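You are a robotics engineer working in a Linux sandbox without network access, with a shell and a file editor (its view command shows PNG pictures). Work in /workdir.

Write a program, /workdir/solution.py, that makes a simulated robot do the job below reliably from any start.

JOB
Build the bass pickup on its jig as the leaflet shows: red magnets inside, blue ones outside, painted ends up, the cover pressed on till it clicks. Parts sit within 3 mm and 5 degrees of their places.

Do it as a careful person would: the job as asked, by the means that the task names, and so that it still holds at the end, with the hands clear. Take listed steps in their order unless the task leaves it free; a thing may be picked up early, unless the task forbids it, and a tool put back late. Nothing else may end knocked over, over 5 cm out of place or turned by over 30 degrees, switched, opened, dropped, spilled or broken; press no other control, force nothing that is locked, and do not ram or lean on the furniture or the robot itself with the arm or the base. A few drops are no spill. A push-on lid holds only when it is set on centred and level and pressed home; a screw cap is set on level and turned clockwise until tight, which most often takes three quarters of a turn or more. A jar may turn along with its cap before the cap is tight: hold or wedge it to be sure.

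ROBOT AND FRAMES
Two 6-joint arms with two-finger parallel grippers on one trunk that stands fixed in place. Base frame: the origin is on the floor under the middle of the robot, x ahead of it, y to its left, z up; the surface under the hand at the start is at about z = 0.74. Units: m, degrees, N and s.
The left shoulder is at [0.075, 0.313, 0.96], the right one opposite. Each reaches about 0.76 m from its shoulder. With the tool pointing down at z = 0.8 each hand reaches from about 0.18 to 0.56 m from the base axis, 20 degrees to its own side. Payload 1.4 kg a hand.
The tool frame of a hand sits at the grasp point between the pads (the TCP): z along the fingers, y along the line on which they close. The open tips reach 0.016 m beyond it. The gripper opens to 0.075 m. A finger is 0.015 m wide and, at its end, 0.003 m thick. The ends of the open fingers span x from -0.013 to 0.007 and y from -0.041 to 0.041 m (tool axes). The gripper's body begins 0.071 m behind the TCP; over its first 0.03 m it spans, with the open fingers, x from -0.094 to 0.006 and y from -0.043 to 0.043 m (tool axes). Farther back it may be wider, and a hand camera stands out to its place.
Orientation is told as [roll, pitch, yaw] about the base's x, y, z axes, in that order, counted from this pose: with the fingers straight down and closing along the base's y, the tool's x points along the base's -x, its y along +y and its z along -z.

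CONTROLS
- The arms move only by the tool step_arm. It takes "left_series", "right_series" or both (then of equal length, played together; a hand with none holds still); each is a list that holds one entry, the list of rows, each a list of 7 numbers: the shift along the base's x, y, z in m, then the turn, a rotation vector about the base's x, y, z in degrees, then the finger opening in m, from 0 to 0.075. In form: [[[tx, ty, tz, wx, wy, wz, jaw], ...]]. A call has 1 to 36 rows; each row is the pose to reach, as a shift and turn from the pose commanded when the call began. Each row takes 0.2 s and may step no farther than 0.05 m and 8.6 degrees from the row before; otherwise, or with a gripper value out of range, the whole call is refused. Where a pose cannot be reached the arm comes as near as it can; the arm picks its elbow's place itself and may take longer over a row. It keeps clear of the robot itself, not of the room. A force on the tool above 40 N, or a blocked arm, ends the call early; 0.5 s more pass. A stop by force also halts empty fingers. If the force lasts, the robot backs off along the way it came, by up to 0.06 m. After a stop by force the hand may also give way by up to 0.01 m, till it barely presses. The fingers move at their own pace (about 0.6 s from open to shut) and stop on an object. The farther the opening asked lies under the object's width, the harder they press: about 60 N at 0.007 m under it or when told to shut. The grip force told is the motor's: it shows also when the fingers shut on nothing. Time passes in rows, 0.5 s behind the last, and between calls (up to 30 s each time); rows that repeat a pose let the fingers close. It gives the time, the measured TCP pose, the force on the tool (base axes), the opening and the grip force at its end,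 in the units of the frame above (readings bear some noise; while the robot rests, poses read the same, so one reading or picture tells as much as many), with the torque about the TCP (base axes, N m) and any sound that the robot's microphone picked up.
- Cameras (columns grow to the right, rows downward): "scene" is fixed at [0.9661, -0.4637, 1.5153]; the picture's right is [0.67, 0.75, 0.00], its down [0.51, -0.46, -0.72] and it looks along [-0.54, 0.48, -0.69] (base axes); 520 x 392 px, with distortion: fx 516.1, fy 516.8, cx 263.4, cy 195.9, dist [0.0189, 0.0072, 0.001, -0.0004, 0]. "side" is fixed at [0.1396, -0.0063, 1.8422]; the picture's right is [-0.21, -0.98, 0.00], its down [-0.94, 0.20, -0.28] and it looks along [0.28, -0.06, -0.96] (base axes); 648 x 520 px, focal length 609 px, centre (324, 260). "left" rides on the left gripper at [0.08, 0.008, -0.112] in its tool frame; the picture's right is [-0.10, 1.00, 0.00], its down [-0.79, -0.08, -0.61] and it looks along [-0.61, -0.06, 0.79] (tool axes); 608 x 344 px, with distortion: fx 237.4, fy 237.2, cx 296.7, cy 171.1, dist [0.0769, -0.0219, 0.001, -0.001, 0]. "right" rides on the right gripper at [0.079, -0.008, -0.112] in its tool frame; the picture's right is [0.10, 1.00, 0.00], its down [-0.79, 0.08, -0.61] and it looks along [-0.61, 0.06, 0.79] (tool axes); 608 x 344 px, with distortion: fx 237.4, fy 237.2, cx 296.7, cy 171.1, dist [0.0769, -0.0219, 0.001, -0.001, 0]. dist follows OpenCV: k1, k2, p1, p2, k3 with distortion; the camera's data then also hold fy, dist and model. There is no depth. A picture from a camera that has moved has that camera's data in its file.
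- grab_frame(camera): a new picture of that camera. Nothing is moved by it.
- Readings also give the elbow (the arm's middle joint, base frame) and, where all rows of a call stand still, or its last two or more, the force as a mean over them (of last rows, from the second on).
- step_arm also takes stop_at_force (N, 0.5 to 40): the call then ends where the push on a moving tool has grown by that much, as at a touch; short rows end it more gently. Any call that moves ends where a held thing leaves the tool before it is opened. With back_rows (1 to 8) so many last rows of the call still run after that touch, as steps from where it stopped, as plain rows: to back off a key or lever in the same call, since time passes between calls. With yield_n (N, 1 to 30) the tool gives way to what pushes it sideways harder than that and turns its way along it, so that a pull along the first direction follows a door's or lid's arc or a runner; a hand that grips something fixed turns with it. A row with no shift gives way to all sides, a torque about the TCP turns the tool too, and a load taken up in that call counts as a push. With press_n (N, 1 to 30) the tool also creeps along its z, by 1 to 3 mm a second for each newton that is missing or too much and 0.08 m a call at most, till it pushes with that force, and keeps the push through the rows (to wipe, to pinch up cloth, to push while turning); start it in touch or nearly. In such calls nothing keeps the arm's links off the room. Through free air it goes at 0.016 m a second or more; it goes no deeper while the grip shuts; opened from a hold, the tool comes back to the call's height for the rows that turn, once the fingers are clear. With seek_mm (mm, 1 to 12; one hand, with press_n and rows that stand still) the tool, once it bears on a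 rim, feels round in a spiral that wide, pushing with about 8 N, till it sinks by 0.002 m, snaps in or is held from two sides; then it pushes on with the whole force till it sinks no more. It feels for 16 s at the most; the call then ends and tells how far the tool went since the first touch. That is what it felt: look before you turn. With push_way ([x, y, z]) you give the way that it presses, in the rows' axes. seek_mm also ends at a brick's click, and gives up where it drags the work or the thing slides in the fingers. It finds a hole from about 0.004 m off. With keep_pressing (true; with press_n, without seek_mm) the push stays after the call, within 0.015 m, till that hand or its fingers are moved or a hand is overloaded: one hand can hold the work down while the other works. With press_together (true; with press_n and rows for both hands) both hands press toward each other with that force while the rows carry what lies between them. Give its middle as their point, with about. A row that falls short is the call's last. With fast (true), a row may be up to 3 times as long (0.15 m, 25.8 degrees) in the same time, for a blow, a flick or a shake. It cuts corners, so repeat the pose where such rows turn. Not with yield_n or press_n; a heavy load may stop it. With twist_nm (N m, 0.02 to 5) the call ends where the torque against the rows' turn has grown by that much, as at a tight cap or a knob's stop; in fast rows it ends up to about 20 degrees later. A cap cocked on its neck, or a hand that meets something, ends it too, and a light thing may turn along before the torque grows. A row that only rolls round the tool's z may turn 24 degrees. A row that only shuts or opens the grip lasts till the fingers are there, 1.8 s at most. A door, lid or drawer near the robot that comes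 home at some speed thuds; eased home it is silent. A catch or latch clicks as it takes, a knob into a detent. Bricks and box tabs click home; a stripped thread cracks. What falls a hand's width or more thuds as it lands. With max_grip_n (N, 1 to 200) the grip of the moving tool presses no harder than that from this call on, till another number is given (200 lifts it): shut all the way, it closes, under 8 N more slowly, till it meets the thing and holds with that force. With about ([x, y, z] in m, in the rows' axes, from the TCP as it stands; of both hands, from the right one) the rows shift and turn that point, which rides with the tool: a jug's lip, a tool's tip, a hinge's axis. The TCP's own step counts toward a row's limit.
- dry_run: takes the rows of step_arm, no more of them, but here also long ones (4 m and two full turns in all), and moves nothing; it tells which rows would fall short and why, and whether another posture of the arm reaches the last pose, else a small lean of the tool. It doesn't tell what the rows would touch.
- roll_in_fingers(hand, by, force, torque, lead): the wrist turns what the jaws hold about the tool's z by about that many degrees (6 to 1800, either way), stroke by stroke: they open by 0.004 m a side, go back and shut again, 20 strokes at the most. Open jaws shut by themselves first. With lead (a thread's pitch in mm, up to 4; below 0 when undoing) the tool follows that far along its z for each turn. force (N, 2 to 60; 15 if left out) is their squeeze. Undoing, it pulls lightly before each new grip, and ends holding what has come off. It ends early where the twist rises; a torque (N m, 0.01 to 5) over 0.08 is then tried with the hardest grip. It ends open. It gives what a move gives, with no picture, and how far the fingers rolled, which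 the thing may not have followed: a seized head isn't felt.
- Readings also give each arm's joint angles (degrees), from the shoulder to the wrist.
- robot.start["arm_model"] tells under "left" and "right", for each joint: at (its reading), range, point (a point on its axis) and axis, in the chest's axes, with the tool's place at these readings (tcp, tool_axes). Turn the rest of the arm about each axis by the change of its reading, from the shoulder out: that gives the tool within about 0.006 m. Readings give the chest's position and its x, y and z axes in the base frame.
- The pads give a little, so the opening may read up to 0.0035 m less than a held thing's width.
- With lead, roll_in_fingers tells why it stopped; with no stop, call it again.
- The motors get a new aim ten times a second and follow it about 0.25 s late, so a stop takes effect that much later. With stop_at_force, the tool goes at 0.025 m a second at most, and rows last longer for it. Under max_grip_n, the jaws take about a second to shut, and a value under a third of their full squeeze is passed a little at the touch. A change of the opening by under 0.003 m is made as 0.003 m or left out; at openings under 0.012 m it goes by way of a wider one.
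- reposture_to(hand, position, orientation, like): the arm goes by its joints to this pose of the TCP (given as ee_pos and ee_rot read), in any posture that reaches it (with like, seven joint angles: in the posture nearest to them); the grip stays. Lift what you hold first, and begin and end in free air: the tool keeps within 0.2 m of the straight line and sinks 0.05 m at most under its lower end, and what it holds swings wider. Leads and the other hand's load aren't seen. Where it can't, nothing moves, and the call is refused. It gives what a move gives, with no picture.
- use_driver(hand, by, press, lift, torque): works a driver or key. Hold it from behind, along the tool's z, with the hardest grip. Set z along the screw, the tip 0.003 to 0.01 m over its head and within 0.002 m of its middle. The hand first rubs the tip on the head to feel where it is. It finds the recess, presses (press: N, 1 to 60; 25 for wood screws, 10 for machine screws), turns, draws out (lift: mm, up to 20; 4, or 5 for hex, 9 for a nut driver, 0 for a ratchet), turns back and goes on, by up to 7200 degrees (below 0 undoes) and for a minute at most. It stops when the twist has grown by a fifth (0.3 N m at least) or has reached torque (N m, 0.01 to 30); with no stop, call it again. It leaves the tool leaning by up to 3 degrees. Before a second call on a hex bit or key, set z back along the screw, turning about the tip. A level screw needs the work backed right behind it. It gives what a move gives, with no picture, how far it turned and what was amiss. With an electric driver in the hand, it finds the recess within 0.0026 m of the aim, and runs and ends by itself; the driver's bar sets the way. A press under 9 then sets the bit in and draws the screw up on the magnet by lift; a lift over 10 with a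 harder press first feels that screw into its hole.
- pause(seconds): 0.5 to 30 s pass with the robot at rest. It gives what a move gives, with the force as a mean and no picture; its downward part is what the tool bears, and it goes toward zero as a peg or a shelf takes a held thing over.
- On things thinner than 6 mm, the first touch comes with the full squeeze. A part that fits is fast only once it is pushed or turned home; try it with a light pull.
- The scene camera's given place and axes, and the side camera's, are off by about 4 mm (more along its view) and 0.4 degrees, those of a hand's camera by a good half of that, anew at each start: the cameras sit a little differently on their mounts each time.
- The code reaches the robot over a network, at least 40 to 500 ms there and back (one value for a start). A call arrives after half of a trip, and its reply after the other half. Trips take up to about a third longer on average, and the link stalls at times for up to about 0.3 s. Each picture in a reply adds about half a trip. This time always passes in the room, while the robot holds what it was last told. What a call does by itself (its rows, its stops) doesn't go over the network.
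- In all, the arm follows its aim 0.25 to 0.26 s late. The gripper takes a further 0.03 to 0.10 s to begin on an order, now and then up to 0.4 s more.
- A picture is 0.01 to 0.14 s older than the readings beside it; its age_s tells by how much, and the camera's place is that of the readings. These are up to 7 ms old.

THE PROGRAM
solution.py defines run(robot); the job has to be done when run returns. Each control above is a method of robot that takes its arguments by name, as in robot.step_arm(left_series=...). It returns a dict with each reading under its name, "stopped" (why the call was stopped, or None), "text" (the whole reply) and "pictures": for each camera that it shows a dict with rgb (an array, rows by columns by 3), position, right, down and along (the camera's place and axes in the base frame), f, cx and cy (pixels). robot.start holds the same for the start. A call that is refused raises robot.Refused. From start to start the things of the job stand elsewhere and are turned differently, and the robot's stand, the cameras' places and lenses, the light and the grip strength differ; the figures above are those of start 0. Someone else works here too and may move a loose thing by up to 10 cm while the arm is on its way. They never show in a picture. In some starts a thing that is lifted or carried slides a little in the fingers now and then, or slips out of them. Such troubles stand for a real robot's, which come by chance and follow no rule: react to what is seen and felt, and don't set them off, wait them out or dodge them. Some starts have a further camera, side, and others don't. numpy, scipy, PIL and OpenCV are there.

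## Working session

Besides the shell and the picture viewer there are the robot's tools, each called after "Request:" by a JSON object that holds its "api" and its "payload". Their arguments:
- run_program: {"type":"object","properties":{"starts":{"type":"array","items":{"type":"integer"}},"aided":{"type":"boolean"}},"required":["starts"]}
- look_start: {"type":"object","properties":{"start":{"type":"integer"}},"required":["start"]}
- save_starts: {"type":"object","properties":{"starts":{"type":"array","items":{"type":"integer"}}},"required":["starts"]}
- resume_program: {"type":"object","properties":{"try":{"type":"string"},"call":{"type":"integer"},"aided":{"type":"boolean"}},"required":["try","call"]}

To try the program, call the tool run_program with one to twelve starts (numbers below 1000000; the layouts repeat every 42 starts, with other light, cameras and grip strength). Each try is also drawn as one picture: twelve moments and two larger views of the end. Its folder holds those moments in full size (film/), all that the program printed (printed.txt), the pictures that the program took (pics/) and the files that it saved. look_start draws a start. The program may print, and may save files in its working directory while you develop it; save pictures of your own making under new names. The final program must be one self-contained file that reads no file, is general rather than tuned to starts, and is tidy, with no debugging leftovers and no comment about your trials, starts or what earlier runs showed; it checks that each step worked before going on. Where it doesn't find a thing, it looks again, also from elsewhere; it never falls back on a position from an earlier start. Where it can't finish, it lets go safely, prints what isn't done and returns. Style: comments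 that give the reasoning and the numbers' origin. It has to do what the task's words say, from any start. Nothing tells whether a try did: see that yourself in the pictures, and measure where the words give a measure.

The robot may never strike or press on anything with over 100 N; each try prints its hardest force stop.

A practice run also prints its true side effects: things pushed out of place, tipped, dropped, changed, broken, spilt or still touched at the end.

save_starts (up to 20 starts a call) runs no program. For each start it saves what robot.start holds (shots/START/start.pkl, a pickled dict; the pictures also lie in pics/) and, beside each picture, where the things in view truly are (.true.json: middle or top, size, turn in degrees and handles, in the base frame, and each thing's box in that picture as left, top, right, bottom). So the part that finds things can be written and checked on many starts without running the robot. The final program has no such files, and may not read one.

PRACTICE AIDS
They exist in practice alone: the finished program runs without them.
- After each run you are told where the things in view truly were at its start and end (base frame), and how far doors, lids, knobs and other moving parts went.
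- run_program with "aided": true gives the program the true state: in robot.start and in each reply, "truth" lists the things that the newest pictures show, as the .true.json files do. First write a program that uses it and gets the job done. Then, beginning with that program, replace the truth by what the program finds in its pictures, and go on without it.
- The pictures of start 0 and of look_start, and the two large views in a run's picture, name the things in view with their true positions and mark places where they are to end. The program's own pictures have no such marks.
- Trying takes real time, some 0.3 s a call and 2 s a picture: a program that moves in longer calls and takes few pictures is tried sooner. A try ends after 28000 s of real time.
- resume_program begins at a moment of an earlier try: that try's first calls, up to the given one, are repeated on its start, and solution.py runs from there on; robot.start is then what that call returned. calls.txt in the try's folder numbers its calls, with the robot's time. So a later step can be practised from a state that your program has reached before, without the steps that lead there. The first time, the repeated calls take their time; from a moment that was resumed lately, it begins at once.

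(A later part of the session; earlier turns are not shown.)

```bash
cd /workdir && ls && wc -l src/*
```

```text
__pycache__
_all.py
ba.py
ba1.pkl
ba2.pkl
ba2.py
build.sh
cal.py
col.pkl
crop.py
dev.py
devwrap.py
e1.py
e2.py
e3.py
ed.py
err.pkl
exp_common.py
fc.py
g.py
jt.py
kin0.py
mc.py
mk_truth.py
mont.py
nt.sh
o1
o2
pics
reg.pkl
replay.py
rp.py
runs
shots
sol_015.py
sol_024.py
solution.py
src
src_026
src_027
st.py
start0
t1.py
t10.py
t11.py
t12.py
t13.py
t14.py
t15.py
t16.py
t17.py
t18.py
t19.py
t2.py
t20.py
t21.py
t22.py
t23.py
t24.py
t25.py
t26.py
t27.py
t28.py
t29.py
t3.py
t30.py
t31.py
t32.py
t33.py
t34.py
t35.py
t36.py
t37.py
t38.py
t39.py
t4.py
t40.py
t41.py
t42.py
t43.py
t44.py
t5.py
t6.py
t7.py
t8.py
t9.py
tab.py
truth.pkl
v
vis0.py
   290 src/1_base.py
   281 src/2_view.py
    61 src/2b_belief.py
   313 src/3_arm.py
   209 src/4_world.py
   171 src/5_plan.py
   481 src/6_job.py
  1806 total
```

```bash
cd /workdir && cat src/6_job.py 2>/dev/null || cat src/6*
```

```text
# ---------------------------------------------------------------- the job

MOVED_A_LITTLE = spread(6, 6, 1, 2, 2, 6)
JUST_GRIPPED = spread(1.2, 1.2, 1.2, 0.7, 2.5, 0.5)     # the pads leave a plate free to turn about y only
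MAGNET_GRIPPED = spread(0.7, 0.3, 0.5, 0.4, 0.6, 0.01)  # pictures tell little of its depth and tilt
SLIPPED = spread(5, 1, 5, 1, 8, 1)
MAGNET_SLIPPED = spread(1.5, 0.3, 5, 0.4, 6, 0.01)
JUST_LEFT = spread(1.2, 1.2, 3, 2.5, 2.5, 1.5)
MAGNET_LEFT = spread(0.5, 0.5, 3, 1, 1, 0.01)
GRIP = 45.0                         # N
AIMS = [(0, 0), (0, 0), (0.8, 0), (-0.8, 0), (0, 0.6), (0, -0.6), (0, 0)]     # beside the guides, try by try
SETBACKS = 7                        # so many are put up with for one part
ROUNDS = 90                         # four times what the job takes without any

# Places from which the table is looked over, in rounds: back from the jig, across to the hand's
# own side, height, and yaw toward the other side.
LOOKOUTS = ([(110, 90, 890, 0), (110, 220, 890, 0), (110, 330, 890, 0)],
            [(200, 360, 880, 0), (200, 190, 880, 0), (200, 30, 880, 0)],
            [(70, 10, 860, 30), (60, 160, 860, 40), (50, 290, 860, 40), (70, 420, 870, 40)])


class Builder:
    """Carries the job out, one part after the other."""

    def __init__(self, robot):
        self.bench = bench = Bench()
        self.arms = [Arm(robot, name, bench.belief) for name in ("left", "right")]
        self.parked = set(self.arms)
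        self.random, self.setbacks = np.random.default_rng(0), 0        # setbacks at the present step
        self.seated = {}            # seat: the part that has been seen to sit in it
        baseplate, coil = bench.plates[:2]
        # The leaflet's steps. The baseplate rests on a pad 1.1 mm over the jig. Guides: the jig's
        # pins, the baseplate's pins, the coil's bores, the red magnets, the top plate's rim.
        self.steps = {
            "baseplate": [Seat("brass", bench.jig, flat(0, 0, 16.1), 11)],
            "coil": [Seat("copper", baseplate, flat(0, 0, 5), 10)],
            "magnets": [Seat(colour, coil, flat(x, 0, 0), 14) for x, colour in zip(BORES, ("blue", "red", "red", "blue"))],
            "top plate": [Seat("black", coil, flat(0, 0, 14), 12)],
            "cover": [Seat("cream", baseplate, flat(0, 0, 5), 18)],
        }

    # -- getting about

    def travel(self, arm, goal):
        """Takes the hand to a pose by way of the air over the parts. The way is made higher, and
        drawn back from the leaflet, until it passes everything with room to spare."""
        if arm in self.parked:
            for other in self.arms:
                self.park(other)
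            self.parked.discard(arm)
            arm.command_known = False
        arm.settle_command()
        start, body, ways = arm.pose(), arm.body(), []
        if arm.joints(goal)[1] < -3:
            raise Trouble(f"the {arm.name} arm does not reach that far")
        for back, height in ((0, 0), (0, 790), (0, 815), (0, 850), (50, 850), (110, 880), (170, 910)):
            out, over = (rigid((-back, 0, max(0, height - (apply(pose, body[:, :3])[:, 2] - body[:, 3]).min()))) @ pose
                         for pose in (start, goal))
            up, down = np.vstack([arm.q, arm.line(start, out)]), np.vstack([arm.line(over, goal), arm.within_limits(arm.joints(goal)[0])])
            path = np.vstack([up, np.linspace(up[-1], down[0], 40), down])
            spare = self.bench.clearance(arm.spheres(path, body))
            # Far from its ends the way needs more room, as the arm trails its aim at speed.
            to_ends = np.min([norm((arm.pose(path) - pose)[:, :3, 3], axis=1) for pose in (start, goal)], 0)
            wanted = np.minimum(min(spare[0], spare[-1], 8) - 1 + to_ends / 6, 22)
            ways.append(((spare - wanted).min(), path[1:]))
            if ways[-1][0] >= 0:
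                break
        self.must(arm, arm.follow(max(ways, key=lambda way: way[0])[1]))

    def park(self, arm):
        if arm not in self.parked:
            self.travel(arm, tool_pose((260, 400 * arm.side, 940)))
            self.parked.add(arm)

    @staticmethod
    def must(arm, done):
        if arm.load and arm.gap < arm.load.shape.size[1] - 5:
            raise Trouble(f"the {arm.load.name} slipped out of the fingers")
        if not done:
            raise Trouble(f"the {arm.name} arm stopped short: {arm.reply['stopped'] or 'out of reach'}")

    # -- looking

    def survey(self):
        """Looks over the table with both hands and finds all loose parts anew, from more places
        as long as something is missing."""
        bench, views, adrift = self.bench, [], []
        for part in bench.boards + bench.plates + bench.magnets:
            if part not in self.seated.values():
                bench.forget(part)
        try:
            for lookouts in LOOKOUTS:
                for arm in sorted(self.arms, key=self.parked.__contains__):
                    for back, across, height, yaw in lookouts:
                        x, y = (520, 0) if bench.jig.pose is None else bench.jig.pose[:2, 3]
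                        self.travel(arm, arm.within_reach(tool_pose((x - back, y + arm.side * across, height), -arm.side * yaw * DEG)))
                        views.append(arm.look())
                        if not bench.sight_jig(views[-1]) and bench.jig.pose is None:
                            adrift.append(views[-1])
                if bench.jig.pose is not None:
                    while adrift:
                        bench.sight_jig(adrift.pop())
                    bench.find_slabs(views)
                    if bench.leaflet is None:
                        bench.find_leaflet(views)
                    bench.find_magnets(views)
                    note("survey", *[f"\n  {t.name} {t.pose[:3, 3].round(1)} {yaw_of(t.pose) / DEG:.0f} {tilt_of(t.pose) / DEG:.0f}" for t in bench.known()])
                    if all(part.pose is not None for part in bench.plates + bench.magnets):
                        return
        finally:
            for view in views:
                bench.belief.drop(view)

    def look(self, arm, part=None, slack=np.zeros((6, 6))):
        """Takes a picture and measures the part in the hand, the plates near it and, last, the
        given part, whose fit is returned."""
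        bench, view = self.bench, arm.look()
        try:
            if arm.load:
                foot = np.r_[(arm.pose() @ arm.hold)[:3, 3], 0]
                if arm.load.shape.kind == "plate" or bench.clearance(foot[None]) > 15:      # a bore's rim can pass for a magnet's
                    self.measure_load(arm, view)
                view.held = [(arm.load.shape, inv(arm.mount) @ arm.hold)]
            for thing in bench.known():
                if thing is not part and thing not in bench.magnets and norm((thing.pose - arm.pose())[:2, 3]) < thing.shape.size[0] / 2 + 70:
                    bench.measure(view, thing)
            if part:
                fit = bench.measure(view, part)
                return fit if fit.good or not slack.any() else bench.measure(view, part, slack=slack)
        finally:
            bench.belief.drop(view)

    def inspect(self, part):
        """Measures a part from the front, 40 degrees off the vertical, where its height shows."""
        arm = min(self.arms, key=self.parked.__contains__)
        self.travel(arm, arm.within_reach(tool_pose(part.pose[:3, 3] + (part.shape.size[2] + 55) * UP, 0, -20 * DEG)))
        if not self.look(arm, part, MOVED_A_LITTLE).good:
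            raise Trouble(f"the {part.name} is not where it should be")

    def measure_load(self, arm, view):
        """The part is taken to lie as it was gripped, unless it fits much better as if it had
        slid. The fingers often shade it, so its colour doesn't count here."""
        shape, expected = arm.load.shape.in_air, inv(arm.mount) @ arm.gripped
        doubt, slipped = (JUST_GRIPPED, SLIPPED) if shape.kind == "plate" else (MAGNET_GRIPPED, MAGNET_SLIPPED)
        if shape.kind == "lying":       # it only goes to the table, and is seen end on
            return
        fit = view.polish(shape, inv(arm.mount) @ arm.hold, expected, doubt, ())
        if fit.edges < 0.8:
            fit = max(fit, view.fit(shape, expected, doubt), key=lambda fit: fit.edges)
        if fit.edges < 0.6:
            slid, top = view.fit(shape, expected, slipped), shape.size[2] * UP
            moved = norm(view.project(point(slid.pose, top)) - view.project(point(fit.pose, top)))
            if slid.edges > max(fit.edges + 0.3, 0.7) and (shape.kind == "plate" or moved > 2):
                fit = slid
        if fit.edges < 0.5 and shape.kind == "plate":
            raise Trouble(f"the {arm.load.name} is not seen in the hand")
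        note_fit(view, shape, fit)
        arm.hold, change = arm.mount @ fit.pose, to_twist(inv(expected) @ fit.pose)
        if change @ np.linalg.solve(doubt, change) > 12 and fit.edges > 0.7:
            note("slid", change)
            arm.gripped = arm.hold

    # -- taking a part

    def take(self, route):
        bench, arm, part = self.bench, route.arm, route.part
        _, width, height = part.shape.size
        arm.opening = width + PLAY_TO_TAKE[1]
        for each in self.arms:
            each.snapped = False
        self.travel(arm, drawn_back(route.tool, 60))
        if not self.look(arm, part, MOVED_A_LITTLE).good:
            raise Trouble(f"the {part.name} is not where it was")
        low = height < 6 or part.shape.kind == "lying"      # the fingertips go down to what it lies on
        self.descend(arm, part, route.turn @ route.grasp, min(height, 12) + 10, (-2.5, 0.6) if low else (-2, 1.6),
                     {"plate": 4, "upright": 1.8, "lying": 2.5}[part.shape.kind], 3)
        short = apply(inv(part.pose) @ arm.pose(), TIP_CORNERS)[:, 2].min()
        if height < 6 and short > 0.5:      # nearly shut, the fingers get lower beside a propped plate
            arm.opening = width + 3
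            self.must(arm, arm.slide_to(lifted(arm.pose(), -short), free=False))
        self.must(arm, arm.grip(0, max_grip_n=GRIP))
        note("gap", arm.gap)
        if not width - 4 < arm.gap < width + 1.5:
            raise Trouble(f"the fingers did not close on the {part.name}")
        hold = inv(arm.pose()) @ part.pose @ route.turn
        # The pads centre the part and square it with themselves.
        hold[:3, :3] = rigid(turn=np.cross(hold[:3, 1], (0, np.sign(hold[1, 1]), 0)))[:3, :3] @ hold[:3, :3]
        hold[1, 3] = 0
        arm.load, arm.hold, arm.gripped = part, hold, hold
        bench.forget(part)
        self.must(arm, arm.slide_to(lifted(arm.pose(), 30)))
        self.look(arm)
        note("hold", to_twist(inv(hold) @ arm.hold))

    def descend(self, arm, part, tool, rise, heights, along, across):
        """Brings the empty hand down by rise to a pose in the part's axes: to between two heights
        from it, and within so much along and across the fingers. What a descent misses is
        allowed for in the next."""
        (low, high), allowance = heights, np.zeros(3)
        up = (drawn_back(part.pose @ tool, 1) - part.pose @ tool)[:3, 3]
        middle = (low + high) / 2 * up
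        for attempt in range(7):
            self.must(arm, arm.slide_to(drawn_back(part.pose @ tool, rise)))
            if not self.look(arm, part, MOVED_A_LITTLE).good and attempt:
                raise Trouble(f"the {part.name} is not where it was")
            self.must(arm, arm.slide_to(rigid(allowance + middle) @ part.pose @ tool, free=low + high > -1))
            self.look(arm, part)
            error, closing = point(arm.pose(), FINGERTIP) - point(part.pose @ tool, FINGERTIP), arm.pose()[:3, 1]
            note("descend", part.name, error, error @ closing)
            if (low - 0.25 * attempt < error @ up < high + 0.15 * attempt and abs(error @ closing) < across
                    and abs(error @ np.cross(closing, up)) < along + 0.2 * attempt):
                return
            allowance -= 0.5 * np.clip(error - middle, -4, 4)
        raise Trouble(f"the fingers do not get down to the {part.name}")

    # -- setting it down

    def way_down(self, arm, seat):
        """The least cost of bringing the held part to a seat, the part's turn there, and how high
        it is let go: higher than planned if it lies deeper in the hand than planned."""
        drops, (turns, slanting) = seat.drop + np.arange(4), placings(arm.load.shape)
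        tools = np.array([lifted(seat.pose, drop) @ turns @ inv(arm.hold) for drop in drops])
        costs = effort(self.bench, arm, tools, arm.load.shape.size[1] + PLAY_TO_LEAVE, None) + slanting + 1.5 * (drops[:, None] - seat.drop)
        drop, turn = np.unravel_index(costs.argmin(), costs.shape)
        return costs.min(), turns[turn], drops[drop]

    def deliver(self, arm, seat):
        """Brings the held part onto its guides and leaves it there."""
        part = arm.load
        for attempt in range(len(AIMS)):
            cost, turn, drop = self.way_down(arm, seat)
            note("deliver", cost, drop, tilt_of(turn) / DEG)
            if cost >= NEVER:
                raise Trouble(f"the {part.name} lies so in the hand that it can't go to its seat")
            self.travel(arm, lifted(seat.pose, seat.entry + 26) @ turn @ inv(arm.hold))
            self.look(arm)
            if self.thread(arm, seat, turn, attempt) and self.lower(arm, seat, turn, drop):
                self.leave(arm, seat.fitting(seat.pose @ turn, part.shape), seat.base)
                return
            self.must(arm, arm.slide_to(lifted(arm.pose(), 16), free=False))
        raise Trouble(f"the {part.name} does not go down")

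    def lower(self, arm, seat, turn, drop):
        """Takes the held part down its guides to where it is let go, with a light push if it rubs."""
        above = seat.offset_of(arm.pose() @ arm.hold, arm.load.shape)[1]
        for force in (0, 4):
            if above < drop + 1.5:
                return True
            if force:
                self.must(arm, arm.push(arm.hold[:3, 3], force))
            else:
                self.must(arm, arm.slide_to(lifted(seat.pose, drop - 1.5) @ turn @ inv(arm.hold), pace=4, free=False))
            self.look(arm)
            above = seat.offset_of(arm.pose() @ arm.hold, arm.load.shape)[1]
            note("down", *seat.offset_of(arm.pose() @ arm.hold, arm.load.shape))
        return above < seat.entry - 5

    def set_down(self, arm, seats):
        """Puts the held part on the table, at the handiest of the seats. If it lies so in the
        hand that none suits, it goes down as it hangs."""
        (cost, turn, drop), seat = min(((self.way_down(arm, seat), seat) for seat in seats), key=lambda way: way[0][0])
        tool, part = lifted(seat.pose, drop) @ turn @ inv(arm.hold), arm.load
        note("deliver", cost, drop)
        if cost >= NEVER:
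            tool, body = arm.within_reach(rigid((seat.pose - arm.pose())[:3, 3]) @ arm.pose()), arm.body()
            tool = lifted(tool, TABLE - (apply(tool, body[:, :3])[:, 2] - body[:, 3]).min())
        self.travel(arm, lifted(tool, 22))
        self.look(arm)
        self.must(arm, arm.slide_to(lifted(tool, -2), pace=5, free=False))
        self.must(arm, arm.push(FINGERTIP, 1.0))
        pose = arm.pose() @ arm.hold
        note("down", pose[:3, 3], tilt_of(pose) / DEG)
        if part.shape.kind == "lying" and tilt_of(pose) > 60 * DEG:
            pose, part.shape = rigid(point(pose, (part.shape.size[0] / 2, 0, 6))), UPRIGHT_MAGNET[part.shape.colour]
        self.leave(arm, flat(*pose[:2, 3], TABLE, yaw_of(pose)), self.bench.jig)
        self.inspect(part)
        note("left", part.name, part.pose[:3, 3])

    def leave(self, arm, pose, base):
        """Lets go of the held part, which should then come to rest at that pose."""
        part = arm.load
        self.let_go(arm)
        self.bench.put(part, pose, JUST_LEFT if part.shape.kind == "plate" else MAGNET_LEFT, base)

    def let_go(self, arm):
        """Opens just clear of what is between the fingers, rises, and then opens wide."""
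        arm.load = None
        self.must(arm, arm.grip(max(arm.opening, arm.gap + PLAY_TO_LEAVE[1] + 1)))
        self.must(arm, arm.slide_to(lifted(arm.pose(), 30)))
        self.must(arm, arm.grip(75))

    def thread(self, arm, seat, turn, attempt):
        """Brings the held part from over its guides onto them. Moves of the whole arm scatter by
        more than the lead-ins catch. So the wrist alone lines the part up, allowing for the arc
        on which the shoulder alone then lowers it. If it stays on top, it is pushed and wiggled."""
        shape = arm.load.shape
        reach = shape.size[0] / 2 - 6
        moving = [1, 3, 4, 5][:3 + (reach > 0)]
        steered = [0, 1, 2, 5][:len(moving)]
        entry = lifted(seat.offset, seat.entry) @ turn @ flat(*AIMS[attempt], 0)

        def measure():
            """The part's twist from the entry, the joints' turns to there, the wrist's share in mm."""
            self.look(arm)
            off = to_twist(inv(seat.base.pose @ entry) @ arm.pose() @ arm.hold)
            rates, change = arm.rates(arm.pose() @ arm.hold, arm.true()), np.zeros(6)
            wanted = -off
            wanted[2] = min(wanted[2] - 0.5, 0)
            change[moving] = np.linalg.solve(rates[np.ix_(steered, moving)], wanted[steered])
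            note("thread", off, change / DEG)
            return off, change, rates * change * WRIST

        def on_guides(off):
            """Deeper than it could get on top of them. An error along the line of sight shows both beside and below."""
            beside = norm(off[:2])
            return beside < 5 and off[2] + reach * abs(off[4]) < -2.5 - max(beside - 1.5, 0)

        self.must(arm, arm.slide_to(lifted(seat.base.pose @ entry, 4.5) @ inv(arm.hold)))
        for step in range(10):
            off, change, shares = measure()
            x, y, *_, yaw = shares.sum(1)
            if norm(off[3:5]) > 4 * DEG or reach * abs(off[4]) > 2:
                return False
            if np.hypot(x, abs(y) + reach * abs(yaw)) < 0.5 + 0.08 * step or off[2] - reach * abs(off[4]) < 0.3:
                break
            self.must(arm, arm.trim(change * (np.maximum(norm(shares[:2], axis=0), reach * abs(shares[5])) > 0.3)))
        for force in (0, 3, 6):
            if on_guides(off) or off[2] < 1 and norm(off[:2]) > 3.5:
                break
            if force:
                self.must(arm, arm.push(arm.hold[:3, 3], force, change * WRIST, wiggle=2))
            else:
                self.must(arm, arm.dip(change[1] + 0.6 * DEG))
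            off, change, _ = measure()
        else:
            if shape.kind == "upright" and not on_guides(off) and abs(off[2]) < 3:
                # It rests on the rim, some 0.3 mm down the chamfer, which tells its depth in the picture.
                sight = (arm.hold - arm.mount)[:3, 3]
                arm.gripped = arm.hold = rigid(-0.7 * (off[2] + 0.3) * sight / (arm.pose()[2, :3] @ sight)) @ arm.hold
        note("threaded" if on_guides(off) else "missed")
        return on_guides(off)

    def press(self, part):
        """Presses on a part that is on its guides, in steps of rising force, till it clicks. The
        fingertips go to either side of the row of magnets or, on the cover, beyond its ends."""
        bench, (_, width, height) = self.bench, part.shape.size
        corners, ways = lower_corner(LEANS), []
        for arm, (yaw, gap) in product(self.arms, [(0, max(width - 13, 0))] + [(90 * DEG, 75)] * (part.shape is COVER)):
            tools = symmetries(part.shape)[:, None] @ [tool_pose(height * UP, yaw, lean) @ rigid(-tip) for lean, tip in zip(LEANS, corners)]
            costs = effort(bench, arm, lifted(part.pose @ tools, 1), [gap], part) + (LEANS / (15 * DEG)) ** 2 + yaw + self.chance(1)
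            turn, lean = np.unravel_index(costs.argmin(), costs.shape)
            ways.append((costs.min(), arm, gap, tools[turn, lean], corners[lean]))
        cost, arm, gap, tool, corner = min(ways, key=lambda way: way[0])
        note("press", arm.name, gap, tilt_of(tool) / DEG - 180, cost)
        if cost >= NEVER:
            raise Trouble(f"no hand can press on the {part.name}")
        arm.opening = gap
        self.travel(arm, lifted(part.pose @ tool, 40))
        self.look(arm, part)
        self.descend(arm, part, tool, 16, (-3, 0.6), 4, 2)
        for force in (4, 10, 15, 20, 24, 28, 32, 35, 38) if part.shape is COVER else (4, 8):
            if not self.snapped:
                done = arm.push(corner, force, wiggle=2 * (force < 9))
                note("pushed", force, arm.reply[arm.name + "_wrist_force"], arm.swell, point(inv(part.pose) @ arm.pose(), corner))
                if not done:
                    break
        arm.settle_command()
        arm.ease()
        self.let_go(arm)
        bench.belief.loosen(part, JUST_LEFT)

    @property
    def snapped(self):
        return any(arm.snapped for arm in self.arms)

    # -- the whole job

    def open_seats(self):
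        """The empty seats of the first step that isn't done."""
        for seats in self.steps.values():
            if any(seat not in self.seated for seat in seats):
                return [seat for seat in seats if seat not in self.seated]
        return []

    def advance(self, seats):
        """Does the next thing toward filling one of the seats."""
        bench = self.bench
        parts = [part for part in bench.plates + bench.magnets if part.pose is not None and part not in self.seated.values()
                 and any(seat.colour == part.shape.colour for seat in seats)]
        if not parts:
            raise Trouble(f"the {seats[0].colour} part is not found")
        arrived = [part for part in parts if bench.jig.covers(part.pose[:3, 3])]
        if any(self.settle(part, seats) for part in arrived):
            return
        route = plan(bench, self.arms, arrived or parts, seats, self.chance)
        note("route", route.part.name, describe(route))
        if route.cost >= NEVER:
            raise Trouble(f"no hand gets at the {route.part.name}")
        self.take(route)
        if route.seat.entry:
            self.deliver(route.arm, route.seat)
        else:
            self.set_down(route.arm, [route.seat])

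    def chance(self, shape):
        """Random costs that grow with each setback, so that what failed isn't simply repeated."""
        return self.random.random(shape) * 2 * self.setbacks

    def settle(self, part, seats):
        """Checks a part that is on the jig, and presses it home if it is on its guides but not
        down. Returns whether it then sits in one of the seats."""
        for pressed in (False, True):
            self.inspect(part)
            seat = min((seat for seat in seats if seat.colour == part.shape.colour), key=lambda seat: norm((seat.pose - part.pose)[:2, 3]))
            beside, above, turned = seat.offset_of(part.pose, part.shape)
            note("left", part.name, beside, above, turned / DEG)
            if beside > 2 or above > seat.entry - 3 or turned > 8 * DEG or part.shape.kind == "lying":
                return False
            if self.snapped if part.shape is COVER else above < (1.8 if part.shape.kind == "plate" else 2.5):
                self.seat(part, seat)
                return True
            if not pressed:
                self.press(part)
        if part.shape is COVER:
            raise Trouble("the cover does not click")
        return False

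    def seat(self, part, seat):
        """Notes that a part sits in its seat, which then tells its pose best."""
        self.bench.put(part, seat.fitting(part.pose, part.shape), SEATED, seat.base)
        self.seated[seat], self.setbacks = part, 0

    def free_hands(self):
        """After a setback: a part that is still held is set down on the table."""
        for arm in self.arms:
            if arm not in self.parked and (arm.load or arm.opening < 75):
                arm.settle_command()
                if arm.load and arm.grip(0) and arm.gap > arm.load.shape.size[1] - 5:
                    self.must(arm, arm.slide_to(lifted(arm.pose(), 35)))
                    self.set_down(arm, table_seats(self.bench, arm.load))
                else:
                    self.let_go(arm)

    def build(self):
        """Works through the steps. After a setback it frees the hands and looks everything over anew."""
        sure = False
        for _ in range(ROUNDS):
            if not self.open_seats() or self.setbacks >= SETBACKS:
                return
            try:
                if not sure:
                    self.free_hands()
                    self.survey()
                    sure = True
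                self.advance(self.open_seats())
            except Trouble as trouble:
                print("Setback:", trouble)
                note("TROUBLE", trouble)
                self.setbacks, sure = self.setbacks + 1, False

    def finish(self):
        """Leaves the hands empty and clear of the work, and tells how far the job has got."""
        for action in [self.free_hands] + [lambda arm=arm: self.park(arm) for arm in self.arms]:
            for _ in range(3):
                try:
                    action()
                    break
                except Trouble as trouble:
                    print("While clearing away:", trouble)
        undone = [name for name, seats in self.steps.items() if any(seat not in self.seated for seat in seats)]
        print("Not done: " + ", ".join(undone) if undone else "The pickup is built and its cover has clicked.")


def run(robot):
    builder = Builder(robot)
    try:
        builder.build()
    finally:
        builder.finish()
```

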